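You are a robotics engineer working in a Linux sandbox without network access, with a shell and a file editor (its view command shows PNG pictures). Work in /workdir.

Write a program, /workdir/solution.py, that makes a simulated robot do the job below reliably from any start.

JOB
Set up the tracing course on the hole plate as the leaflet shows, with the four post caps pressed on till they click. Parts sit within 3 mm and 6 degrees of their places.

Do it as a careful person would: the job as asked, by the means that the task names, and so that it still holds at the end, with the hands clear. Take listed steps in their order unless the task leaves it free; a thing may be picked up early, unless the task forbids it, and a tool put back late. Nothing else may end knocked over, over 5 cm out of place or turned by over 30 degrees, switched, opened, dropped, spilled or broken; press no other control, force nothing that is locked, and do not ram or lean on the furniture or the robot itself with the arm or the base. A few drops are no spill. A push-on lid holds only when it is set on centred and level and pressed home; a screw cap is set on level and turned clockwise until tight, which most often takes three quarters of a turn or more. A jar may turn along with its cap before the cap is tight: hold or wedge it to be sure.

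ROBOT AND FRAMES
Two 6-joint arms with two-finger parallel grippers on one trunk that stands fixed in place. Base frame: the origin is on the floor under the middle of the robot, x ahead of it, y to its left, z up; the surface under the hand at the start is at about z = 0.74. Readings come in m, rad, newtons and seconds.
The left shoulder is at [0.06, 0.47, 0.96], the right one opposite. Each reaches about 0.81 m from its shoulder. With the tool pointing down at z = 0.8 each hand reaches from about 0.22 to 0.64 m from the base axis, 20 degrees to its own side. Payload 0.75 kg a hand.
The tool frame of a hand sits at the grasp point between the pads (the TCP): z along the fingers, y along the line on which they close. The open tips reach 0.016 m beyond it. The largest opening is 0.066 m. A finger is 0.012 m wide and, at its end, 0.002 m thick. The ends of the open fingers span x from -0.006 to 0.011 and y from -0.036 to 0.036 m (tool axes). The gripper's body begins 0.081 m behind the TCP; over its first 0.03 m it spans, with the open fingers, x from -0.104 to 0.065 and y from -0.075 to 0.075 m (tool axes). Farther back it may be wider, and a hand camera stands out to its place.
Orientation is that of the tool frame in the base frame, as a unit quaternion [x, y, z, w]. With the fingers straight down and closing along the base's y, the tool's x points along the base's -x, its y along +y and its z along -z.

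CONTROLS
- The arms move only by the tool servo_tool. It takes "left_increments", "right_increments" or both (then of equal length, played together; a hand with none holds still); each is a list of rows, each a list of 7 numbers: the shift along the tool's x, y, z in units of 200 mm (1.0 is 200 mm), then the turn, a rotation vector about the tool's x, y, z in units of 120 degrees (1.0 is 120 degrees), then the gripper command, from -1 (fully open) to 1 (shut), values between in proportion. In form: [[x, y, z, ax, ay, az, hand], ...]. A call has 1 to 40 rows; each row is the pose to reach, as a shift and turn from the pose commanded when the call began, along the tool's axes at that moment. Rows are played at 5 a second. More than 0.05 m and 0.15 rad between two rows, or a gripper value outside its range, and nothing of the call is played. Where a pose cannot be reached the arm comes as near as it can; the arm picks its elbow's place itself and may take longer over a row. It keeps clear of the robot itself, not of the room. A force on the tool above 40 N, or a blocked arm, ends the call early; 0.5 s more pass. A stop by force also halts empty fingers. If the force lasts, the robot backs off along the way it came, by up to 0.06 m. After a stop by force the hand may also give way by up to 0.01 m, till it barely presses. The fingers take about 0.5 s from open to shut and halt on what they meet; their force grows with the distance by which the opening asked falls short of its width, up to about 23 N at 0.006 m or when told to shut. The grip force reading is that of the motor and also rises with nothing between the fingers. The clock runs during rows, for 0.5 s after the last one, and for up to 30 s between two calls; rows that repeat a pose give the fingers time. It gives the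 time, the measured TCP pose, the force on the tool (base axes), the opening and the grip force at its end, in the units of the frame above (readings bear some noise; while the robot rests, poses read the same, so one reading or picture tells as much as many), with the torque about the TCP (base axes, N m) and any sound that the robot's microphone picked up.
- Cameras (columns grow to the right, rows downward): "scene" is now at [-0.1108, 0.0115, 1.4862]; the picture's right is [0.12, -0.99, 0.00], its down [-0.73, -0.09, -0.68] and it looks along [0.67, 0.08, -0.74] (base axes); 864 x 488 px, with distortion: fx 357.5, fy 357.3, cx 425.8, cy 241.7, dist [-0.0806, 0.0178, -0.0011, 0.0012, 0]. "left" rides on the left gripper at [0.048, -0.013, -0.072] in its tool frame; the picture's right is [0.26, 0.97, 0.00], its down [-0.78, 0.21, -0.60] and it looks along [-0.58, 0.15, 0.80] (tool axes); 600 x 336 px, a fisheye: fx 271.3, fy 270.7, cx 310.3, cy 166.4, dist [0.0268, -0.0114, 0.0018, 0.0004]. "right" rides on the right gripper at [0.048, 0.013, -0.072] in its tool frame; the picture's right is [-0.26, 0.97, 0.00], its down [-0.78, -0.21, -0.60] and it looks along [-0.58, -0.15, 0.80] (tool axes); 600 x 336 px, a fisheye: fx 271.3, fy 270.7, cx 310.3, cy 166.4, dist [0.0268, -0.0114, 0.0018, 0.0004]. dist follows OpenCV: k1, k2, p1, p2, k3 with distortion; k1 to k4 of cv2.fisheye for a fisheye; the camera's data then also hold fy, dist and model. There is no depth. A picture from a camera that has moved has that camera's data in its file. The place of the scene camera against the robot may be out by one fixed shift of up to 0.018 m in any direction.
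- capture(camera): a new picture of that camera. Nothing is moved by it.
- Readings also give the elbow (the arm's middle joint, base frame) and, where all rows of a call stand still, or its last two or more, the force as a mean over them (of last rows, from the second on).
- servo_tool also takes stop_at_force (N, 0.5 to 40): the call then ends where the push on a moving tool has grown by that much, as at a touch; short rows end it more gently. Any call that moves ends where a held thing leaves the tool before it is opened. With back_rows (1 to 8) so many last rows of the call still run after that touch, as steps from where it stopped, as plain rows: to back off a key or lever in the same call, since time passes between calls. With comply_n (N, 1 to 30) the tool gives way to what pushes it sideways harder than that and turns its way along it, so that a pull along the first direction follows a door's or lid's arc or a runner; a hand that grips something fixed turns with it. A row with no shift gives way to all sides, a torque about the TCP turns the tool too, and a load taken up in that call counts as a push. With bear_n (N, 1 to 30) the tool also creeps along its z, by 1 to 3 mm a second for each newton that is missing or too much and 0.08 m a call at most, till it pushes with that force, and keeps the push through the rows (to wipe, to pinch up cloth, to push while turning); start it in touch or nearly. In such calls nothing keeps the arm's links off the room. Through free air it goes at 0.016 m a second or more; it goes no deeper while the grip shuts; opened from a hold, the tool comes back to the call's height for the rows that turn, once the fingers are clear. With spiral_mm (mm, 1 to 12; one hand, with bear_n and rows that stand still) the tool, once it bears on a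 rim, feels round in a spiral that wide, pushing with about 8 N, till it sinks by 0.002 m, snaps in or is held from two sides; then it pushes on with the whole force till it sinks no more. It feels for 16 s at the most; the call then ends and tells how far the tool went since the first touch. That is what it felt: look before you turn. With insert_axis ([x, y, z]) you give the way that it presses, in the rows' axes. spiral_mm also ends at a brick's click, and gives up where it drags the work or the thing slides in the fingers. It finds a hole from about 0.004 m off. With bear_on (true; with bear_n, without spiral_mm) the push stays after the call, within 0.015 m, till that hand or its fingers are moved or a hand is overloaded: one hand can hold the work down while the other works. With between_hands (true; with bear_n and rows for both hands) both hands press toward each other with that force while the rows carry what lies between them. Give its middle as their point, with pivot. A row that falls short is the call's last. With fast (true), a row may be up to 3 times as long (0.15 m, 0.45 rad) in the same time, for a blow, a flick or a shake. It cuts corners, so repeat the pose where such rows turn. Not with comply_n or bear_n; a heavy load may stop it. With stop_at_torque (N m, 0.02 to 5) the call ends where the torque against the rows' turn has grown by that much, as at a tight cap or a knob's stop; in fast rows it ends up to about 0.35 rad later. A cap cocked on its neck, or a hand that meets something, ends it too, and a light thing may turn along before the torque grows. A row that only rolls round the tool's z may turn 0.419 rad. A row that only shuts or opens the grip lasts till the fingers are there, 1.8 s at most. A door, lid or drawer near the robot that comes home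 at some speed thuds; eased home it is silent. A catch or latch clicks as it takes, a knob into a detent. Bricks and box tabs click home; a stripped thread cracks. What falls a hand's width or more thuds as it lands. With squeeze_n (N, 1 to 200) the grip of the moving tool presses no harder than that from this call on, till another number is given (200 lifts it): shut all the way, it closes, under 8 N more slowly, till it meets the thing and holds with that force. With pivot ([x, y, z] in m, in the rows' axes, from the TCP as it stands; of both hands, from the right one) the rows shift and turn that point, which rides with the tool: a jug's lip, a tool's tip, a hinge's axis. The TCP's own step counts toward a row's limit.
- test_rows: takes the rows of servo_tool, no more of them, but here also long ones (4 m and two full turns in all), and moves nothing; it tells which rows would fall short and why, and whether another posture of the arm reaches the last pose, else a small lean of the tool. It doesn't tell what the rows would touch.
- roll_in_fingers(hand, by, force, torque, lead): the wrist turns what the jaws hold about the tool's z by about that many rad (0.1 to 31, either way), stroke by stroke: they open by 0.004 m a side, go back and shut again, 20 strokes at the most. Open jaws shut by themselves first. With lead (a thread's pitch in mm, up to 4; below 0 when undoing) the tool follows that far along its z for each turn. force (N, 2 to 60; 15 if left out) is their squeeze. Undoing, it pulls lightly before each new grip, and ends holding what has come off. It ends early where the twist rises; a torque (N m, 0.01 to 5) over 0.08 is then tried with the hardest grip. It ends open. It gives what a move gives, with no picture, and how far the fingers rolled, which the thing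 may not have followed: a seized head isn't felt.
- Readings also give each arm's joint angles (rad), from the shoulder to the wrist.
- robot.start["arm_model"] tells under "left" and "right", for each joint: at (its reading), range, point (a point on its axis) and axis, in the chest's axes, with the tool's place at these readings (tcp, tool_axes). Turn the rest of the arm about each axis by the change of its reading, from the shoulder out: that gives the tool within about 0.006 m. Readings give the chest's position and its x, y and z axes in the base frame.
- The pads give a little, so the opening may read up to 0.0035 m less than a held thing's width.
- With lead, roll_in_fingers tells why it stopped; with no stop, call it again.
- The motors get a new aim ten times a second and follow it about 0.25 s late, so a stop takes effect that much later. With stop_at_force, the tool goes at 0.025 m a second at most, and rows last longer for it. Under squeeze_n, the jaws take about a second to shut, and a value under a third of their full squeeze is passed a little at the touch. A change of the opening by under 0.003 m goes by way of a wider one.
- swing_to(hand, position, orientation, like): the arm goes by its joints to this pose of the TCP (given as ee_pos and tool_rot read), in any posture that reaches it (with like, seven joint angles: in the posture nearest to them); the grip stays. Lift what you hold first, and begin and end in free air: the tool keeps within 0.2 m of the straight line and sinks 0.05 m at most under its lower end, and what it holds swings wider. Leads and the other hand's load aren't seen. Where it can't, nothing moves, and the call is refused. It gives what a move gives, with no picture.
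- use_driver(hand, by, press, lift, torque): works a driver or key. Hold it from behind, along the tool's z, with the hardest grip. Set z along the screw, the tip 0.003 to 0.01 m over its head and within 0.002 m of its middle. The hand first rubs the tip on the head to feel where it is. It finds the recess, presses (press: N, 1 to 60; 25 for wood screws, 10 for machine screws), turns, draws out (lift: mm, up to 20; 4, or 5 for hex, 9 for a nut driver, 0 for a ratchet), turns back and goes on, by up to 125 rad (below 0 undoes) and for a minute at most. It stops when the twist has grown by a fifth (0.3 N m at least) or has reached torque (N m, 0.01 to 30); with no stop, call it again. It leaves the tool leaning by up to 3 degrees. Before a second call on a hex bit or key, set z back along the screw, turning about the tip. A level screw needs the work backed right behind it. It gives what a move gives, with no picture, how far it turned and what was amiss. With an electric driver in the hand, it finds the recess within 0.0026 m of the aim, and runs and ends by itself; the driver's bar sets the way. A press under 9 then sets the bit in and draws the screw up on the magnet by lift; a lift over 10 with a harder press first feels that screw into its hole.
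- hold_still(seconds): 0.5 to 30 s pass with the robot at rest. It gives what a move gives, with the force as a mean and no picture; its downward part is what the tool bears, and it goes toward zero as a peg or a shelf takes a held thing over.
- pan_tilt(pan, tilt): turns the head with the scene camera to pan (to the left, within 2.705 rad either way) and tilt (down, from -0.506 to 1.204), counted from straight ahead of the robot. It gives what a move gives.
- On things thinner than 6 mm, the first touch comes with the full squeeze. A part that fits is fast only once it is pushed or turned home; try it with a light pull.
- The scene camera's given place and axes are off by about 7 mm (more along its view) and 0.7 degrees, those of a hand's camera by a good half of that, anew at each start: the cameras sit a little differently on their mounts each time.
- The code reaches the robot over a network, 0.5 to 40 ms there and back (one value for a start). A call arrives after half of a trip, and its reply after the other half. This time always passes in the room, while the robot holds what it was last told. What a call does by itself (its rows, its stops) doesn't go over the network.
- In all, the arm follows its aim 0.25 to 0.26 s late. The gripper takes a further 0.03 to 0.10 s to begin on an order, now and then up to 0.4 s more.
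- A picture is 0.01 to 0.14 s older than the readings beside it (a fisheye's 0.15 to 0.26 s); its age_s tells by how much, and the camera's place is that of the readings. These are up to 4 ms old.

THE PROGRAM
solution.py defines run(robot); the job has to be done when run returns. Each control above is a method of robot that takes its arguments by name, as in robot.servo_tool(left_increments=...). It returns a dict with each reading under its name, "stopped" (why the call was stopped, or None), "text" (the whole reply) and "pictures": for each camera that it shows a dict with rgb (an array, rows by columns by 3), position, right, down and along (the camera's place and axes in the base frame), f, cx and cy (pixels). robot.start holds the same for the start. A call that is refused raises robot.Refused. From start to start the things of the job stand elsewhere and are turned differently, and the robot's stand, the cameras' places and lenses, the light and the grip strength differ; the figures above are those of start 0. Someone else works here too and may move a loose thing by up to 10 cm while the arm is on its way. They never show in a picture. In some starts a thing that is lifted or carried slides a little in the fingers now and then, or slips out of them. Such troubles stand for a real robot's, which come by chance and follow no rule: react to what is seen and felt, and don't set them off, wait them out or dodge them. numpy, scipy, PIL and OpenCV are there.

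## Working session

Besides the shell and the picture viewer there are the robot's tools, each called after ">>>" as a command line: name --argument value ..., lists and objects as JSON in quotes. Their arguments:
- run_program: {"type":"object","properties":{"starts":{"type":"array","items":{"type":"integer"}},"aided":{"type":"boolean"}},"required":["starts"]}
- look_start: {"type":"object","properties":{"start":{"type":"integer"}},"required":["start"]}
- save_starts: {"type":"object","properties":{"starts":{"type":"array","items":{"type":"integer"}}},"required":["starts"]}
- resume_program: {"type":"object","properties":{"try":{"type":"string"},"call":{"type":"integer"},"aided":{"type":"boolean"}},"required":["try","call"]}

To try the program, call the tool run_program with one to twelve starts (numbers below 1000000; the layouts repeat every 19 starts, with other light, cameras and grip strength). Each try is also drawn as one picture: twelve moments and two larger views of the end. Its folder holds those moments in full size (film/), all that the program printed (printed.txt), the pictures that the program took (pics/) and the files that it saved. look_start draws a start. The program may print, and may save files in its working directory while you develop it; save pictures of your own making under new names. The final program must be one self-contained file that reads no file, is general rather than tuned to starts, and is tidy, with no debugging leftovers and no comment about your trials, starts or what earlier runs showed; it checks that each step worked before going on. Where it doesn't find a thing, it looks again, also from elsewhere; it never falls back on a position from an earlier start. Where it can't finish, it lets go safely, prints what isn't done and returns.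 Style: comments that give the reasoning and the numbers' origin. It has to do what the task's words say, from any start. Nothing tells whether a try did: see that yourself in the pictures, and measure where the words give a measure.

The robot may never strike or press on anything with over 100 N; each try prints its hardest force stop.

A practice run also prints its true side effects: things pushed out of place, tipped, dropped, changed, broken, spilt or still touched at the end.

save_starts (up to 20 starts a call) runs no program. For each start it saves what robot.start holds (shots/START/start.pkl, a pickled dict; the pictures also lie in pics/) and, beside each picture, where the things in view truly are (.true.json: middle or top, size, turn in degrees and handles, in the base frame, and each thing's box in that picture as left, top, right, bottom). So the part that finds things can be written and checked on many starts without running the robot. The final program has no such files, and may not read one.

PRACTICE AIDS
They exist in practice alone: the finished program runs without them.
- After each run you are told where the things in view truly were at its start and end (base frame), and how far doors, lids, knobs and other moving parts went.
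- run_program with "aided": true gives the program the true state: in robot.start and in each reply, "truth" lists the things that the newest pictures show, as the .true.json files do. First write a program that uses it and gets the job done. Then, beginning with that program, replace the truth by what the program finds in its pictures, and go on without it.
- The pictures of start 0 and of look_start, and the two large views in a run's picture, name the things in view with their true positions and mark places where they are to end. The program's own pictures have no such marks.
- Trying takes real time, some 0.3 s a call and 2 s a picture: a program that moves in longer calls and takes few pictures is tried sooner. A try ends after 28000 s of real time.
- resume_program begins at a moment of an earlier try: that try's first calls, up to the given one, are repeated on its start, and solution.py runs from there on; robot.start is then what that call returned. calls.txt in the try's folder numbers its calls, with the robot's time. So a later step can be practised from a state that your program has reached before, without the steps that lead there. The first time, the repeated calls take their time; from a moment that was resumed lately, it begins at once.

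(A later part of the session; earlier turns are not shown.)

```bash
cd /workdir/dev; cat src/80_work.py src/90_run.py
```

```text
# ---------------------------------------------------------------- looking round

def facing(side, point, tilt, turn=0.0):
    """Tool axes that lean by tilt away from the shoulder towards a point, turned by turn."""
    return tool_axes(heading(point - shoulder(side)) + turn, tilt)


def vantage(arm, point, distance):
    """A comfortable pose from which the hand's camera has a point in front of the fingers."""
    for tilt in (0, -0.15, 0.15, -0.3, 0.3, 0.45, 0.6, 0.75):
        axes = facing(arm.side, point, tilt)
        sight = axes @ unit([-0.28, -0.08 * SIDES[arm.side], 0.96])
        tool = Pose(point - distance * sight - axes @ arm.cal.mount.p, axes)
        if strain(arm.cal, tool) < 0.8:
            break
    return tool


class Lookout:
    """Gets to know the arms and the bench."""

    # Tilt, turn and distance of the views that calibrate an arm; between them all joints move.
    CALIBRATION_VIEWS = [(0.1, 0, 0.22), (0.0, -0.9, 0.14), (0.45, -0.6, 0.12), (0.5, 0, 0.25),
                         (0.45, 0.6, 0.12), (0.0, 0.9, 0.14), (-0.25, 0, 0.16), (0.25, 0, 0.1)]
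    # In front of the fingers a view covers 0.15 m by 0.5 m, so these show all that is in reach twice.
    SWEEP = {side: [(x, ys[0]) for x in (0.27, 0.39, 0.51, 0.62)] + [(x, ys[1]) for x in (0.59, 0.48, 0.37, 0.25)]
             for side, ys in (('right', (-0.43, -0.2)), ('left', (0.3, 0.05)))}

    def __init__(self, robot):
        self.robot = robot
        self.arms = {side: Arm(robot, side) for side in SIDES}
        self.bench = None
        self.doubts = []            # where a closer look did not bear out a find

    @property
    def height(self):
        return self.bench.safe_height() if self.bench else 0.87

    def use(self, side):
        """One arm works at a time, with the other one parked."""
        for other in self.arms.values():
            if other.side != side:
                other.park(self.height)
        return self.arms.get(side)

    def plate_from_afar(self):
        """The plate to within a few centimetres, by the head's camera."""
        self.use(None)
        for pan, tilt in ((-0.1, 0.9), (0.25, 0.75), (-0.4, 1.05)):
            self.robot.pan_tilt(pan=pan, tilt=tilt)
            picture = self.robot.capture(camera='scene')['pictures']['scene']
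            plate = find_plate(View(picture, given_camera(picture)))
            if plate is not None:
                return plate
        raise Mishap('the hole plate is not to be seen')

    def calibrate(self):
        """Both hands look at the plate's holes from all round; that gives their errors and its place."""
        plate, sightings, views = self.plate_from_afar(), [], []
        for side in SIDES:
            arm = self.use(side)
            for tilt, turn, distance in self.CALIBRATION_VIEWS:
                axes = facing(side, plate.p, tilt, turn)
                tool = Pose(plate.p - distance * axes @ arm.cal.mount.R[:, 2], axes)
                tool.p[2] = max(tool.p[2], 0.89)
                for _ in range(30):
                    if strain(arm.cal, tool) > 1:
                        tool.p += 0.01 * unit((shoulder(side) - tool.p) * [1, 1, 0])
                arm.travel(tool, self.height)
                view = arm.look()
                match = match_holes(view, plate, 0.03 if any(seen[0] == side for seen in sightings) else 0.08)
                if match is not None:
                    sightings.append((side, arm.q, plate.inv() * match[2]))
                    views.append(view)
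                    plate = calibrate(self.arms, plate, sightings)
            if sum(seen[0] == side for seen in sightings) < 4:
                raise Mishap(f'the {side} hand does not see the holes of the plate')
        for view, (_, _, camera) in zip(views, sightings):
            view.pose = plate * camera
        self.bench = Bench(right_way_round(views, plate))

    def sweep(self, shift):
        views = []
        for side in sorted(SIDES, key=lambda side: self.arms[side].parked):
            arm = self.use(side)
            for x, y in self.SWEEP[side]:
                arm.travel(vantage(arm, np.array([x, y, TABLE_Z]) + shift, 0.28), self.height)
                views.append(arm.look())
        return views

    def follow_plate(self, views):
        """Finds the plate in these views; if it is far from where it was, the head's camera helps."""
        bench = self.bench
        near = sorted(views, key=lambda view: np.linalg.norm(view.pose.p + [0.1, 0, 0] - bench.plate.p))[:4]
        for far in (False, True):
            guess = self.plate_from_afar() if far else bench.plate
            found = [plate for plate in (plate_in(view, guess, 0.05) for view in near) if plate is not None]
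            for plate in found:
                if sum(np.linalg.norm(plate.p - other.p) < 6 * MM for other in found) > max(1, len(found) / 2):
                    return bench.move_plate(right_way_round(near, plate) if far else plate)
        raise Mishap('the hole plate is not to be seen')

    def survey(self, shift=np.zeros(3)):
        """Looks the whole bench over: checks the loose parts known so far and seeks the others."""
        bench, views = self.bench, self.sweep(shift)
        self.follow_plate(views)
        survey = Survey(views, (0.17, 0.76), (-0.66, 0.52))
        bench.boards = survey.boards()
        bench.front = survey.front_edge(min(pose.p[0] - np.abs(pose.R[0, :2]) @ size / 2 for pose, size in bench.decks[1:] or bench.decks) - 0.02)
        for part in [part for part in bench.parts if part.step is None]:
            part.pose, score = refine(views, part.kind, part.pose)
            if score < FOUND:
                bench.parts.remove(part)
        for kind in (ARCH, WAVE, ZIGZAG, START_CONE, FINISH_CONE, BALL, TEACH, CAP, POST, RING):
            lacking = sum(step.kind is kind for step in COURSE) - sum(part.kind is kind for part in bench.parts)
            if lacking:
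                bench.parts += survey.find(kind, bench.decks, bench.parts, lacking, self.doubts)
        bench.complete()


# ---------------------------------------------------------------- handling a part

SEEN = 0.42         # likeness that confirms a part where it is expected; bare ground scores under 0.35


def spot(view, kind, pose, reach):
    """A part's pose in one close view, if it is within reach of pose; else None."""
    shifts, scores = score_grid([view], kind, pose, reach, 1.2 * MM)
    pose = pose.shifted(shifts[np.argmax(scores - 0.05 * np.sum(shifts ** 2, axis=1) / reach ** 2)])
    spread = play(kind, pose) * ([0.5, 0.5, 0.4, 1, 1, 0.4] if kind.family == 'contour' else 0.6)
    pose = fit_shape([view], shape_at(kind, pose), pose, spread)[0]
    return pose if score_grid([view], kind, pose, 0.6 * MM, 0.6 * MM)[1].max() > SEEN else None


def spot_in_hand(view, arm, kind, held):
    """The pose of the held part in the tool's frame. It may have slid or swung between the pads."""
    tool, best = arm.tool, (-np.inf, held)
    slides = level_grid(*[(-7 * MM, 7.5 * MM)] * 2, 0, 1 * MM).reshape(-1, 3)[:, [0, 2, 1]]
    for swing in np.array([0, 4, -4, 8, -8, 13, -13]) * DEG:
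        swung = Pose(PAD, rot_y(swing)) * Pose(-PAD) * held
        scores = likeness(view, kind, tool * swung, slides @ tool.R.T)[0]
        scores -= 0.02 * np.linalg.norm(slides, axis=1) / (2 * MM) + 0.025 * np.sqrt(abs(swing) / (4 * DEG))
        if scores.max() > best[0]:
            best = (scores.max(), swung.shifted(slides[scores.argmax()]))
    # The pads leave it free only to slide along them and to swing about the line on which they close.
    spread = np.array([1.5 * MM, 1.5 * MM, 1.2 * MM, 1.2 * DEG, 3 * DEG, 1.2 * DEG * (kind.family == 'contour')])
    return tool.inv() * fit_shape([view], kind.shape, tool * best[1], spread, (6, 4, 3, 2, 1.5))[0]


class Carry:
    """One leg of a part's way: picking it up, carrying it and putting it down."""

    def __init__(self, lookout, part, leg, step=None):
        self.bench, self.height, self.doubts = lookout.bench, lookout.height, lookout.doubts
        self.part, self.kind, self.leg, self.step = part, part.kind, leg, step
        self.arm = lookout.use(leg.side)
        self.held = None            # the part's pose in the tool's frame
        self.lens = None            # any view from this hand, to work out what others would show
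        self.on_plate = self.bench.on_plate(leg.target)
        self.local = self.bench.plate.inv() * leg.target
        self.sink = step.sink if step else PEG * (self.on_plate and self.kind.pegged)

    def pick(self):
        """Grips and lifts the part; False if it has shifted enough to call for a new plan."""
        arm, leg, kind = self.arm, self.leg, self.kind
        arm.travel(arm.backed_off(leg.source * leg.grip, self.height), self.height, leg.openings[0])
        self.lens = arm.look()
        pose = spot(self.lens, kind, leg.source, 0.01)
        if pose is None:
            self.doubts.append(self.part.middle)
            self.bench.parts.remove(self.part)
            raise Mishap(f'the {kind.name} is not where it was')
        self.part.pose = pose
        if np.linalg.norm(pose.p - leg.source.p) > 6 * MM:
            return False
        arm.travel(pose * leg.grip, self.height)
        arm.line((pose * leg.grip).shifted(0.02 * UP), 0.02)
        for _ in range(3):
            arm.settle(pose * leg.grip)
            pose = spot(arm.look(), kind, pose, 4 * MM)
            if pose is None:
                raise Mishap(f'the {kind.name} is not between the fingers')
            off = np.abs((pose * leg.grip).to_local(arm.tool.p))
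            if np.all(off < [1.8 * MM, 1.3 * MM, 2 * MM]):
                break
        self.part.pose = pose
        # Closing centres the part between the pads and squares it to them.
        held = arm.tool.inv() * pose
        tilt = heading((held.R @ leg.grip.R)[[2, 0], 2])
        middle = leg.grip.to_world(PAD)
        axes = rot_y(tilt) @ leg.grip.R.T
        self.held = Pose(held.to_world(middle) * [1, 0, 1] - axes @ middle, axes)
        arm.set_opening(0)
        self.check_grip()
        arm.load = self.held.to_world(kind.skin)
        arm.line(arm.tool.shifted(0.024 * UP), 0.008)
        return True

    def check_grip(self):
        """The pads give, so the opening reads up to 3.5 mm less than the part's width."""
        if not -5 * MM < self.arm.gap - self.kind.width < 2 * MM:
            raise Mishap(f'the {self.kind.name} is not in the grip')

    def aim(self, seat, above=0.0):
        return seat.shifted(above * UP) * self.held.inv()

    def look(self):
        """Sees how the part sits in the hand; returns the view, with the part masked out."""
        arm = self.arm
        view = arm.look()
        self.check_grip()
        self.held = spot_in_hand(view, arm, self.kind, self.held)
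        arm.load = self.held.to_world(self.kind.skin)
        view.free[cv2.dilate(paint(view, self.kind.shape.pieces, arm.tool * self.held), disc(2)) > 0] = 0
        return view

    def seat_in(self, view):
        """The part's seat by this close view, in which the plate's holes show up the arm's last errors."""
        if not self.on_plate:
            return self.leg.target
        seat = plate_close_up(view, self.bench.plate) * self.local
        return Pose(seat.p, rot_z(heading(seat.R[:, 0])))

    def overviews(self, tool, part=None):
        """Safe poses near a tool pose; first those that show most holes of the plate, and the part if given."""
        arm, bench, lens = self.arm, self.bench, self.lens
        hand = paint(lens, fingers(arm.gap), lens.pose * arm.cal.mount.inv())
        if self.held is not None:
            hand |= paint(lens, self.kind.shape.pieces, lens.pose * arm.cal.mount.inv() * self.held)
        clear = np.uint8(cv2.dilate(hand, disc(10)) == 0)
        clear[:10] = 0
        holes = bench.plate.to_world(HOLE_POINTS)
        others = [other for other in bench.parts if bench.on_plate(other.pose) and other is not self.part]
        level = rot_z(heading(tool.R[:, 1]))
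        ranked = []
        for across, back, rise in itertools.product((0, -0.04, 0.04), (0, -0.03, 0.03, 0.06), (0, 0.04)):
            pose = arm.backed_off(tool, bench.safe_height() + rise).shifted(level @ [across, back, 0])
            camera = within_reach(arm.side, pose) * arm.cal.mount
            seen = sample(clear, lens.project(holes, camera), cv2.INTER_NEAREST) > 0
            for other in others:
                seen &= ~other.kind.shape.hides(other.pose.to_local(holes), other.pose.to_local(camera.p))
            merit = min(seen.sum(), 7) - 25 * np.linalg.norm([across, back, rise])
            if part is not None:
                skin = part.pose.to_world(part.kind.skin)
                merit += 12 * sample(clear, lens.project(skin, camera), cv2.INTER_NEAREST).mean()
            ranked.append((merit, pose))
        return [pose for _, pose in sorted(ranked, key=lambda entry: -entry[0])]

    def bring(self):
        """Carries the part to just above its seat; returns that seat."""
        arm, bench, seat = self.arm, self.bench, self.leg.target
        if self.on_plate:
            for tool in self.overviews(self.aim(seat))[:3]:
                arm.travel(tool, self.height)
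                plate = plate_in(self.look(), bench.plate, 0.025)
                if plate is not None:
                    break
            if plate is None or np.linalg.norm((plate * self.local).p - seat.p) > 0.02:
                raise Mishap('the hole plate is not where it was')
            bench.move_plate(plate)
            seat = bench.plate * self.local
        arm.travel(self.aim(seat), self.height)
        arm.line(self.aim(seat, self.sink + 0.025), 0.02)
        arm.settle(self.aim(seat, self.sink + 0.01), 1.5 * MM, 2 * MM, 2)
        return self.seat_in(self.look())

    def thread(self, seat):
        """Gets a peg into its hole or a part onto its stems; returns the seat as it was felt.

        The plate slides under a few newtons, so the part is never dragged over it: it is let down
        gently, and if it does not sink in it is lifted and tried at the likeliest place that is left.
        """
        arm = self.arm
        offsets = level_grid(*[(-4.5 * MM, 4.6 * MM)] * 2, 0, 0.3 * MM).reshape(-1, 3)
        chance = np.exp(-np.sum(offsets ** 2, axis=1) / (2 * (1.2 * MM) ** 2))
        catches = np.exp(-np.sum((offsets[:, None] - offsets) ** 2, axis=2) / (2 * (0.9 * MM) ** 2))
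        for attempt in range(10):
            trial = seat.shifted(offsets[np.argmax(catches @ chance)])
            arm.settle(self.aim(trial, self.sink + 5 * MM), 1 * MM, 2 * MM, 3)
            arm.line(self.aim(trial, self.sink - 6 * MM), 3 * MM)
            if self.kind.family == 'contour':       # with one end on a stem's tip it swings in the fingers
                self.look()
            pose = arm.tool * self.held
            miss = pose.p - seat.p
            if miss[2] + 0.06 * abs(pose.R[2, 0]) * (self.kind.family == 'contour') < self.sink - 3 * MM:
                return seat.shifted(miss * [1, 1, 0])
            chance *= 1 - 0.9 * np.exp(-(np.sum((offsets - miss * [1, 1, 0]) ** 2, axis=1) / (1.5 * MM) ** 2) ** 2)
            arm.line(self.aim(trial, self.sink + 6 * MM), 6 * MM)
            if attempt % 3 == 2:
                seat = self.seat_in(self.look())
        raise Mishap(f'the {self.kind.name} does not go in')

    def press(self, seat):
        """Lowers the part till it rests on its seat. A cap is pressed on till it is heard to click."""
        arm = self.arm
        for push in (0, 2, 4, 7, 10, 14, 18) if self.kind is CAP and self.step else (0, 2):
            arm.line(self.aim(seat), 4 * MM, push=push)
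            depth = (arm.tool * self.held).p[2] - seat.p[2]
            done = 'heard' in arm.reply['text'] if self.kind is CAP and self.step else depth < 1.8 * MM
            if done:
                break
        if push:
            arm.line(arm.tool)
        return done

    def release(self, seat):
        """Lets go, draws back and looks; returns the part's pose if it is on its seat, else None."""
        arm, kind = self.arm, self.kind
        self.part.pose = seat
        arm.set_opening(self.leg.openings[1])
        arm.load, self.held = arm.load[:0], None
        tool = arm.tool
        arm.line(tool.shifted(0.03 * UP), 0.01)
        arm.travel(self.overviews(tool, self.part)[0], self.bench.safe_height())
        view = arm.look()
        if self.on_plate:
            self.bench.move_plate(plate_in(view, self.bench.plate, 0.015) or self.bench.plate)
            seat = self.seat_in(view)
        if not self.sink:
            return spot(view, kind, seat, 8 * MM)
        # In a hole or on stems it can only be too high, or lean a little.
        heights = np.arange(-2, self.sink / MM + 4) * MM
        pose = seat.shifted(heights[np.argmax(likeness(view, kind, seat, np.outer(heights, UP))[0] - 4 * np.abs(heights))] * UP)
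        spread = np.array([0.5 * MM, 0.5 * MM, 2 * MM, 0.7 * DEG, 0.7 * DEG, 0])
        pose = fit_shape([view], shape_at(kind, pose), pose, spread, (3, 2, 1.5))[0]
        self.part.pose = (self.bench.plate * self.local) * (seat.inv() * pose)
        score = score_grid([view], kind, pose, 0.6 * MM, 0.6 * MM)[1].max()
        return self.part.pose if score > SEEN - 0.07 and np.linalg.norm(pose.p - seat.p) < 2.5 * MM else None

    def put(self):
        seat = self.bring()
        if self.sink:
            seat = self.thread(seat)
        home = self.press(seat)
        pose = self.release(seat)
        if self.step and self.kind is CAP:
            pose = self.part.pose if home else None
        if pose is None:
            raise Mishap(f'the {self.kind.name} is not on its seat')
        self.part.pose = self.bench.place(self.step) if self.step else pose
        self.part.step = self.step

    def give_up(self):
        """After a mishap: whatever is still held is set down where it came from, and the hand lifted clear."""
        arm = self.arm
        if self.held is not None and arm.gap > self.kind.width / 2 and len(arm.load):
            home = self.part.pose
            arm.travel(self.aim(home), self.height)
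            arm.line(self.aim(home, 0.02), 0.02)
            arm.settle(self.aim(home, 0.016))
            arm.line(self.aim(home), 3 * MM)
        arm.load = arm.load[:0]
        arm.set_opening(max(self.leg.openings))
        arm.line(arm.raised(arm.tool, self.height), 0.015)


# ---------------------------------------------------------------- the job

class Job(Lookout):
    def open_steps(self):
        done = [part.step for part in self.bench.parts]
        return [step for step in COURSE if step not in done]

    def route(self, part, step):
        cals = {side: arm.cal for side, arm in self.arms.items()}
        return Planner(self.bench, cals, part).route(self.bench.place(step))

    def next_move(self):
        """The part, step and legs to go on with. Of like steps the farthest comes first, while there is room."""
        bench, steps = self.bench, self.open_steps()
        step = max((step for step in steps if step.kind is steps[0].kind),
                   key=lambda step: min(np.linalg.norm(bench.place(step).p - shoulder(side)) for side in SIDES))
        parts = [part for part in bench.parts if part.kind is step.kind and part.step is None]
        if not parts:
            raise Mishap(f'no {step.kind.name} is to be seen')
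        for part in sorted(parts, key=lambda part: (not bench.on_plate(part.pose), np.linalg.norm(part.pose.p - bench.plate.p))):
            legs = self.route(part, step)
            if legs:
                return part, step, legs
        raise Mishap(f'there is no way to bring the {step.name}')

    def work(self):
        part, step, legs = self.next_move()
        carry = Carry(self, part, legs[0], step if len(legs) == 1 else None)
        try:
            if carry.pick():
                carry.put()
        except Mishap:
            carry.give_up()
            raise


def run(robot):
    job = Job(robot)
    job.calibrate()
    job.survey()
    mishaps = 0
    while job.open_steps() and mishaps < 5:
        try:
            job.work()
        except Mishap as mishap:
            print('Looking again:', mishap)
            mishaps += 1
            job.survey()
    job.use(None)
    print('Not done:', [step.name for step in job.open_steps()])
```

```bash
cd /workdir/dev; cat src/70_search.py src/20_view.py dlog.py
```

```text
# ---------------------------------------------------------------- finding things

def best_views(views, kind, pose, count):
    """The views that show a part at this pose best: whole and from near."""
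    points = pose.to_world(kind.skin[::max(1, len(kind.skin) // 12)])
    merit = np.array([np.mean(view.shows(view.project(points))) ** 2 / np.linalg.norm(pose.p - view.pose.p)
                      for view in views])
    return [views[k] for k in np.argsort(-merit)[:count] if merit[k] > max(0.45 * merit.max(), 1.6)]


def score_grid(views, kind, pose, reach, step):
    """Level shifts within reach and a part's likeness at each, as a mean over the views.

    The views disagree by a millimetre or two, so each counts with its best score one step around.
    """
    count = int(round(reach / step))
    shifts = level_grid(*[(-count * step, (count + 0.5) * step)] * 2, 0, step)
    total, weight = 0, 0.02 if len(views) == 1 else 0.05
    for view in views:
        score, seen = (x.reshape(shifts.shape[:2]) for x in likeness(view, kind, pose, shifts.reshape(-1, 3)))
        total = total + seen * (0.7 * cv2.dilate(score, np.ones((3, 3))) + 0.3 * score)
        weight = weight + seen
    return shifts.reshape(-1, 3), (np.zeros(shifts.shape[:2]) + total / weight).ravel()


def play(kind, pose):
    """How far a resting part may be from a first guess: shifts and turns along its own axes."""
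    if kind.family == 'contour':        # it may lie askew across the board's blocks
        return np.array([6 * MM, 6 * MM, 4 * MM, 1 * DEG, 2 * DEG, 6 * DEG])
    if abs(pose.R[2, 2]) > 0.9:
        return np.array([4 * MM, 4 * MM, 1.2 * MM, 0, 0, 0])
    vertical = np.abs(pose.R[2])
    return np.r_[(4 - 2.8 * vertical) * MM, (1 + 9 * vertical[:2]) * DEG, 0]


def refine(views, kind, pose, spread=None):
    """A part's pose fitted to the views, and its likeness there."""
    views = best_views(views, kind, pose, 3)
    if not views:
        return pose, 0.0
    reaches = (7, 5, 3, 2, 1.5) if kind.family == 'contour' else (3, 2, 1.5)
    pose = fit_shape(views, shape_at(kind, pose), pose, play(kind, pose) if spread is None else spread, reaches)[0]
    return pose, score_grid(views, kind, pose, 0.6 * MM, 0.6 * MM)[1].max()


def resting_poses(kind, point, level, toppled):
    """The ways in which a part may stand or, if toppled, lie on a level with its middle over a point."""
    x, y = point[:2]
    if kind.family == 'contour':
        lift = 4 * MM if level == DECK_Z else 0     # halfway between the board and its 8 mm blocks
        return [] if toppled else [Pose([x, y, level + lift], rot_z(yaw)) for yaw in np.arange(0, 180, 7.5) * DEG]
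    if not toppled:
        sunk = [PEG] if kind.pegged and level == DECK_Z else []
        return [Pose([x, y, level - depth]) for depth in sunk + [0]]
    axes = [rot_z(yaw) @ rot_y(np.pi / 2) for yaw in np.arange(0, 360, 15) * DEG]
    poses = [Pose(np.array([x, y, level + kind.width / 2]) - kind.middle * R[:, 2], R) for R in axes]
    return poses + ([Pose([x, y, level + kind.height], rot_y(np.pi))] if kind is CAP else [])


class Survey:
    """What a set of views shows of a stretch of the table."""

    STEP = 2.5 * MM

    def __init__(self, views, x_range, y_range):
        self.views, self.ranges = views, (x_range, y_range)
        self.projections = {}

    def blobs(self, colour, z, smallest, agreement=0.45):
        """Patches of the level z that have a colour in most views, as their points; smallest is an area."""
        grid = level_grid(*self.ranges, z, self.STEP)
        if z not in self.projections:
            pixels = [view.project(grid).astype(np.float32) for view in self.views]
            weights = [view.shows(at) / np.sum((grid - view.pose.p) ** 2, axis=2) for view, at in zip(self.views, pixels)]
            self.projections[z] = pixels, np.float32(weights / (np.sum(weights, axis=0) + 1))
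        share = sum(sample(view.patches(colour), at) * weight for view, at, weight in zip(self.views, *self.projections[z]))
        # The closing bridges the wire that crosses a contour's bar.
        mask = cv2.morphologyEx(np.uint8(share > agreement), cv2.MORPH_CLOSE, disc(1))
        count, labels, stats, _ = cv2.connectedComponentsWithStats(mask)
        return [grid[labels == k] for k in range(1, count) if stats[k, 4] * self.STEP ** 2 > smallest]

    def boards(self):
        found = []
        for points in self.blobs('wood', DECK_Z, 0.3 * BOARD_SIZE.prod(), 0.65):
            middle, size, angle = cv2.minAreaRect(np.float32(points[:, :2]))
            yaw = (angle + 90 * (size[1] > size[0]) + 90) % 180 - 90
            pose = Pose([*middle, DECK_Z], rot_z(yaw * DEG))
            near = [view for view in self.views if np.linalg.norm(view.pose.p - pose.p) < 0.42]
            spread = np.array([8 * MM, 8 * MM, 0, 0, 0, 3 * DEG])
            found.append(fit_shape(near, BOARD, pose, spread, (10, 8, 6, 4, 2))[0])
        return found

    def front_edge(self, limit):
        """x of the table's front edge: the last long straight edge before limit; limit if there is none."""
        grid = level_grid((self.ranges[0][0], limit), (-0.45, 0.3), TABLE_Z, self.STEP)
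        steps = np.full(grid.shape[:2], np.nan)
        for view in sorted(self.views, key=lambda view: -view.pose.p[0]):
            pixels = view.project(grid)
            grey = np.where(view.shows(pixels), np.log(sample(view.grey, pixels) + 10), np.nan)
            change = np.abs(np.roll(grey, 2, axis=0) - np.roll(grey, -2, axis=0))
            steps[2:-2] = np.where(np.isnan(change), steps, change)[2:-2]
        edges = np.nonzero(np.mean(np.nan_to_num(steps) > 0.12, axis=1) > 0.4)[0]
        return grid[edges[-1], 0, 0] if len(edges) else limit

    def leads(self, kind, decks):
        """Places worth a closer look for this kind, as (point, level, reach, credit for being usual)."""
        leads, is_bar = [], kind.family == 'contour'
        for level, z in ((TABLE_Z, 0.745 if is_bar else 0.752), (DECK_Z, 0.771)):
            for points in self.blobs(kind.colour, z, (25 * MM if is_bar else 10 * MM) ** 2):
                middle, size, _ = cv2.minAreaRect(np.float32(points[:, :2]))
                middle = np.array([*middle, z]) if is_bar else points.mean(axis=0)
                if (0.05 < max(size) < 0.18 if is_bar else max(size) < 0.085) and (
                        on_deck(decks, middle, 0.01) if level == DECK_Z else not on_deck(decks, middle, -0.005)):
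                    # A bar may be partly hidden, and a tall part's patch trails away from the camera.
                    slack = (0.142 - min(max(size), 0.142)) / 2 if is_bar else 0.3 * max(max(size) - 0.02, 0)
                    leads.append((middle, level, 0.008 + slack, 0.0))
        # Steel has no colour that gives it away, so its places on the boards are looked at in any case.
        homes = {POST: [(81, y, 0) for y in (-75, -25, 25, 75)], RING: [(-88, y, 0) for y in (-35, 35)]}.get(kind, [])
        return leads + [(board.to_world(np.array(home) * MM), DECK_Z, 0.008 if kind is POST else 0.02, 0.08)
                        for board, _ in decks[1:] for home in homes]

    def find(self, kind, decks, known, wanted, doubts=()):
        """Up to wanted parts of this kind apart from the known ones; doubts are points of past mistakes."""
        found, leads = [], self.leads(kind, decks)
        for toppled in (False, True):
            guesses = []
            for point, level, reach, credit in leads:
                poses = resting_poses(kind, point, level, toppled)[:1 if credit else None]
                views = best_views(self.views, kind, poses[0], 3) if poses and not (credit and toppled) else []
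                for pose in poses if views else []:
                    shifts, scores = score_grid(views, kind, pose, reach, max(2 * MM, reach / 12))
                    guesses.append((scores.max() + credit, credit, pose.shifted(shifts[scores.argmax()])))
            for _, credit, pose in sorted(guesses, key=lambda guess: -guess[0])[:3 * wanted + 3]:
                pose, score = refine(self.views, kind, pose)
                part = Part(kind, pose)
                found.append((score + credit - 0.1 * sum(np.linalg.norm(part.middle - at) < 0.02 for at in doubts), part))
            chosen = []
            for score, part in sorted(found, key=lambda entry: -entry[0]):
                others = known + [other for _, other in chosen]
                if score > FOUND and all(other.kind.shape.distance(other.pose.to_local([part.middle]))[0] > 3 * MM for other in others):
                    chosen.append((score, part))
            self.last = sorted(found, key=lambda entry: -entry[0])
            if len(chosen) >= wanted and chosen[wanted - 1][0] > SURE:
                break
        return [part for _, part in chosen[:wanted]]


FOUND, SURE = 0.48, 0.62
# ---------------------------------------------------------------- pictures

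# log(red / green) and log(blue / green) of each material under white light, then their tolerances.
COLOURS = {'red': (1.1, -0.08, 0.5, 0.25), 'green': (-0.85, -0.53, 0.5, 0.3), 'blue': (-0.48, 0.62, 0.3, 0.35),
           'orange': (0.52, -1.25, 0.18, 0.55), 'brass': (0.25, -0.95, 0.15, 0.48), 'wood': (0.18, -0.3, 0.11, 0.15),
           'steel': (0.03, -0.04, 0.11, 0.17), 'polished steel': (0.075, -0.12, 0.12, 0.2), 'black': (0, 0, 0.2, 0.25)}


def white_of(picture):
    """A camera's colour cast: the table, plate and walls that fill its picture are grey."""
    pixels = np.asarray(picture['rgb'], np.float32)[::3, ::3].reshape(-1, 3)
    top = pixels.max(axis=1)
    greys = pixels[(np.ptp(pixels, axis=1) < 0.25 * top) & (top > 80) & (top < 240)]
    return np.median(greys / greys[:, 1:2], axis=0) if len(greys) else np.ones(3, np.float32)


def given_camera(picture):
    axes = np.stack([picture['right'], picture['down'], picture['along']], axis=1)
    return Pose(picture['position'], Rotation.from_matrix(axes).as_matrix())


class View:
    """A picture with its lens and our best knowledge of where it was taken from."""

    def __init__(self, picture, pose, white=1.0):
        self.rgb = np.asarray(picture['rgb'], np.float32) / white
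        self.colours = {}
        self.pose = pose
        self.fisheye = picture['model'] == 'fisheye'
        self.dist = np.array(picture['dist'], float)
        self.focal = np.array([picture['f'], picture['fy']], float)
        self.centre = np.array([picture['cx'], picture['cy']], float)
        self.grey = self.rgb.mean(axis=2)
        smooth = cv2.GaussianBlur(self.rgb, (0, 0), 0.6)
        level = 32 * (cv2.GaussianBlur(self.grey, (0, 0), 5)[..., None] + 25)
        self.slope_x, self.slope_y = (cv2.Scharr(smooth, -1, *order) / level for order in ((1, 0), (0, 1)))
        self.free = np.ones(self.grey.shape, np.uint8)      # pixels that show the room
        if self.fisheye:
            # The lens's image circle ends about 300 px from the middle of the picture.
            rows, cols = np.indices(self.grey.shape)
            self.free[np.hypot(cols - cols.mean(), rows - rows.mean()) > 288] = 0

    def project(self, points, pose=None):
        x, y, z = np.moveaxis((pose or self.pose).to_local(points), -1, 0)
        k = self.dist
        if self.fisheye:
            r = np.hypot(x, y) + 1e-12
            t = np.arctan2(r, z)
            t2 = np.minimum(t * t, 2.5)
            scale = t * (1 + t2 * (k[0] + t2 * (k[1] + t2 * (k[2] + t2 * k[3])))) / r
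            a, b = x * scale, y * scale
        else:
            x, y = x / np.maximum(z, 1e-3), y / np.maximum(z, 1e-3)
            r2 = x * x + y * y
            scale = 1 + r2 * (k[0] + r2 * (k[1] + r2 * k[4]))
            a = x * scale + 2 * k[2] * x * y + k[3] * (r2 + 2 * x * x)
            b = y * scale + k[2] * (r2 + 2 * y * y) + 2 * k[3] * x * y
        return np.stack([a, b], axis=-1) * self.focal + self.centre

    def rays(self, pixels):
        pixels = np.asarray(pixels, float).reshape(-1, 1, 2)
        lens = np.array([[self.focal[0], 0, self.centre[0]], [0, self.focal[1], self.centre[1]], [0, 0, 1]])
        undistort = cv2.fisheye.undistortPoints if self.fisheye else cv2.undistortPoints
        flat = undistort(pixels, lens, self.dist).reshape(-1, 2)
        return unit(np.c_[flat, np.ones(len(flat))]) @ self.pose.R.T

    def on_level(self, pixels, z):
        """Where the pixels' rays meet the level plane at height z."""
        rays = self.rays(pixels)
        return self.pose.p + rays * ((z - self.pose.p[2]) / np.minimum(rays[:, 2], -1e-3))[:, None]

    def shows(self, pixels):
        return sample(self.free, pixels, cv2.INTER_NEAREST) > 0

    def colour(self, name):
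        """How much (0 to 1) each pixel looks like this material."""
        if name not in self.colours:
            red, green, blue = cv2.split(np.log(cv2.GaussianBlur(self.rgb, (0, 0), 0.6) + 8))
            u, v, u_range, v_range = COLOURS[name]
            like = 1 / (1 + (((red - green - u) / u_range) ** 2 + ((blue - green - v) / v_range) ** 2) ** 2)
            if name == 'black':     # black parts have a third of the table's brightness, steel in shadow 0.6
                like /= 1 + (self.grey / (0.52 * np.median(self.grey[self.free > 0]) + 1)) ** 8
            self.colours[name] = like.astype(np.float32)
        return self.colours[name]

    def patches(self, name):
        """Like colour, but steel counts only where it stands out from the greys around it."""
        if 'steel' not in name:
            return self.colour(name)
        if 'odd' not in self.colours:
            around = cv2.medianBlur(np.uint8(np.clip(self.rgb, 0, 255)), 61)
            change = np.abs(np.log((cv2.GaussianBlur(self.rgb, (0, 0), 1) + 8) / (around + np.float32(8)))).max(axis=2)
            self.colours['odd'] = cv2.dilate(np.clip(change / 0.2, 0, 1), disc(1))
        return self.colours['odd'] * self.colour(name)


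def sample(image, pixels, mode=cv2.INTER_LINEAR):
    """The image's values at pixels of any shape [..., 2]; zero outside it."""
    shape = pixels.shape[:-1]
    flat = np.clip(pixels.reshape(-1, 2), -1e4, 1e4).astype(np.float32)
    count = len(flat)
    flat = np.pad(flat, ((0, -count % 512 if count else 512), (0, 0))).reshape(-1, 512, 2)
    values = cv2.remap(image, flat, None, mode)
    return values.reshape(-1, *image.shape[2:])[:count].reshape(*shape, *image.shape[2:])


def level_grid(x_range, y_range, z, step):
    x, y = np.meshgrid(np.arange(*x_range, step), np.arange(*y_range, step), indexing='ij')
    return np.stack([x, y, np.full_like(x, z)], axis=-1)


def disc(radius):
    return cv2.getStructuringElement(cv2.MORPH_ELLIPSE, (2 * radius + 1, 2 * radius + 1))




# ======== development logging (not part of the final program)
import pickle, sys, time, traceback
np.set_printoptions(precision=1, suppress=True, linewidth=200)
SHOTS=[]; EVENTS=[]; JOB=[None]; NOW={}
_log=open('log.txt','w')
def L(*a): print(*a,file=_log,flush=True)
def mm(v): return (np.asarray(v)/MM).round(1)
def PP(p): return None if p is None else (p.p.copy(),p.R.copy())
def wrapm(cls,name,after):
    f=getattr(cls,name)
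    def g(self,*a,**k):
        r=f(self,*a,**k); after(self,r,*a,**k); return r
    setattr(cls,name,g)
_View=View.__init__
def _vi(self,picture,pose,white=1.0): _View(self,picture,pose,white); self.pic=dict(picture,rgb=cv2.imencode('.jpg',np.asarray(picture['rgb'])[...,::-1],[1,97,cv2.IMWRITE_JPEG_SAMPLING_FACTOR,cv2.IMWRITE_JPEG_SAMPLING_FACTOR_444])[1]); self.white=white
View.__init__=_vi
def _look(a,v):
    v.n=len(SHOTS); SHOTS.append(dict(side=a.side,q=a.q,gap=a.gap,pic=v.pic,white=v.white,cam=PP(v.pose),tool=PP(a.tool),t=a.reply['t'],fits=[],tag=sys._getframe(2).f_code.co_name+':'+sys._getframe(3).f_code.co_name))
wrapm(Arm,'look',_look)
_take=Arm.take
def _t(self,reply):
    _take(self,reply)
    if reply is not self.robot.start:
        extra=[l for l in reply['text'].split('\n') if not l.startswith(('left_','right_','chest','head','t:','truth')) and 'joints allow' not in l]
        if extra: L('      >>',round(reply['t'],1),extra)
Arm.take=_t
_spot=spot
def spot(view,kind,pose,reach):
    global SEEN
    keep=SEEN; SEEN=-1; r=_spot(view,kind,pose,reach); SEEN=keep; sc=score_grid([view],kind,r,0.6*MM,0.6*MM)[1].max()
    SHOTS[view.n]['fits'].append((kind.name,PP(r),PP(pose))); L(f'    #{view.n} spot',mm(r.p-pose.p),(vec_of(r.R@pose.R.T)/DEG).round(1),'%.2f'%sc)
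    return r if sc>SEEN else None
_sih=spot_in_hand
def spot_in_hand(view,arm,kind,held):
    r=_sih(view,arm,kind,held); d=held.inv()*r; SHOTS[view.n]['fits'].append((kind.name,PP(arm.tool*r),PP(arm.tool*held)))
    L(f'    #{view.n} inhand',mm(d.p),(vec_of(d.R)/DEG).round(1),'%.2f'%likeness(view,kind,arm.tool*r,np.zeros((1,3)))[0][0],'gap',mm(arm.gap)); return r
_pi=plate_in
def plate_in(view,plate,reach):
    r=_pi(view,plate,reach); L(f'    #{view.n} plate',None if r is None else (mm(r.p-plate.p)[:2],round(float(heading((plate.inv()*r).R[:,0])/DEG),2),len(hole_middles(view,view.pose,r)[0]))); return r
def _si(c,r,view):
    if c.on_plate: L(f'    #{view.n} seat',mm(r.p-(c.bench.plate*c.local).p),'holes',len(hole_middles(view,view.pose,r*c.local.inv())[0])); SHOTS[view.n]['seat']=PP(r)
    NOW['seat']=r
wrapm(Carry,'seat_in',_si)
def _ln(a,r,goal,step=0.03,**o):
    who=sys._getframe(2).f_code.co_name
    if who in('thread','press') and step<5*MM:
        c=NOW['c']; P=a.tool*c.held; S=NOW.get('seat',c.leg.target); G=goal*c.held
        L(f'      {who}',o,'aim',S.R.T@mm(G.p-S.p),'got',S.R.T@mm(P.p-S.p),'sink',mm(c.sink),'rot',(vec_of(S.R.T@P.R)/DEG).round(1),'F',np.array(a.reply[a.side+'_contact_force']))
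wrapm(Arm,'line',_ln)
def _st(a,r,goal,*x,**k):
    e=a.tool.p-goal.p
    if np.abs(e).max()>1.3*MM: L('      settle',mm(e))
wrapm(Arm,'settle',_st)
def _ci(c,r,lookout,part,leg,step=None):
    NOW['c']=c; NOW.pop('seat',None); a=c.arm; q=lambda P:(inverse(leg.side,P*leg.grip)/DEG).round()
    L(f"t={a.reply['t']:.0f} {step.name if step else 'stage '+part.kind.name} {leg.side} tilt {np.arctan2(leg.grip.R[0,2],-leg.grip.R[2,2])/DEG:.0f} pad",mm(leg.grip.to_world(PAD)),'cost %.1f'%(leg.cost-3),'from',mm(leg.source.p).round(),'to',mm(leg.target.p).round(),'q',q(leg.source),q(leg.target),'open',mm(leg.openings))
wrapm(Carry,'__init__',_ci)
_fs=fit_shape
def fit_shape(views,shape,start,*a,**k):
    r=_fs(views,shape,start,*a,**k)
    if sys._getframe(1).f_code.co_name=='release':
        c=NOW['c']; v=views[0]; SHOTS[v.n]['fits'].append((c.kind.name,PP(r[0]),PP(NOW['seat'])))
        L(f'    #{v.n} check',mm(r[0].p-NOW['seat'].p),(vec_of(r[0].R@NOW['seat'].R.T)/DEG).round(1),'%.2f'%score_grid([v],c.kind,r[0],0.6*MM,0.6*MM)[1].max())
    return r
def _sv(j,r,*a):
    b=j.bench; L('survey #%d'%len(SHOTS),'plate',mm(b.plate.p),round(heading(b.plate.R[:,0])/DEG,1),'front %.3f back %.3f'%(b.front,b.back),'boards',[(mm(x.p[:2]).tolist(),round(float(heading(x.R[:,0])/DEG))) for x in b.boards])
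    L('   ','; '.join('%s %s%s'%(p.kind.name[:6],mm(p.pose.p).round().astype(int).tolist(),'' if is_upright(p.pose) else 'L') for p in b.parts if p.step is None))
    EVENTS.append(dict(n=len(SHOTS),plate=PP(b.plate),boards=[PP(x) for x in b.boards],front=b.front,parts=[(p.kind.name,PP(p.pose),p.step and COURSE.index(p.step)) for p in b.parts]))
wrapm(Lookout,'survey',_sv)
def _cal(j,r):
    for s,a in j.arms.items(): L(s,a.cal.x[:6]/DEG,mm(a.cal.x[6:9]),a.cal.x[9:]/DEG)
wrapm(Lookout,'calibrate',_cal)
wrapm(Lookout,'__init__',lambda j,r,robot: JOB.__setitem__(0,j))
_mi=Mishap.__init__
def _m(self,*a): _mi(self,*a); L('!! MISHAP',*a)
Mishap.__init__=_m
_run=run
def run(robot):
    t0=time.time()
    try: _run(robot)
    except BaseException: L(traceback.format_exc()); print(traceback.format_exc()[-400:])
    finally:
        j=JOB[0]; L('end t=%.0f real %.0f cpu %.0f'%(max(a.reply['t'] for a in j.arms.values()),time.time()-t0,time.process_time()))
        pickle.dump(dict(shots=SHOTS,events=EVENTS,cal={s:a.cal.x for s,a in j.arms.items()}),open('out.pkl','wb'))
```

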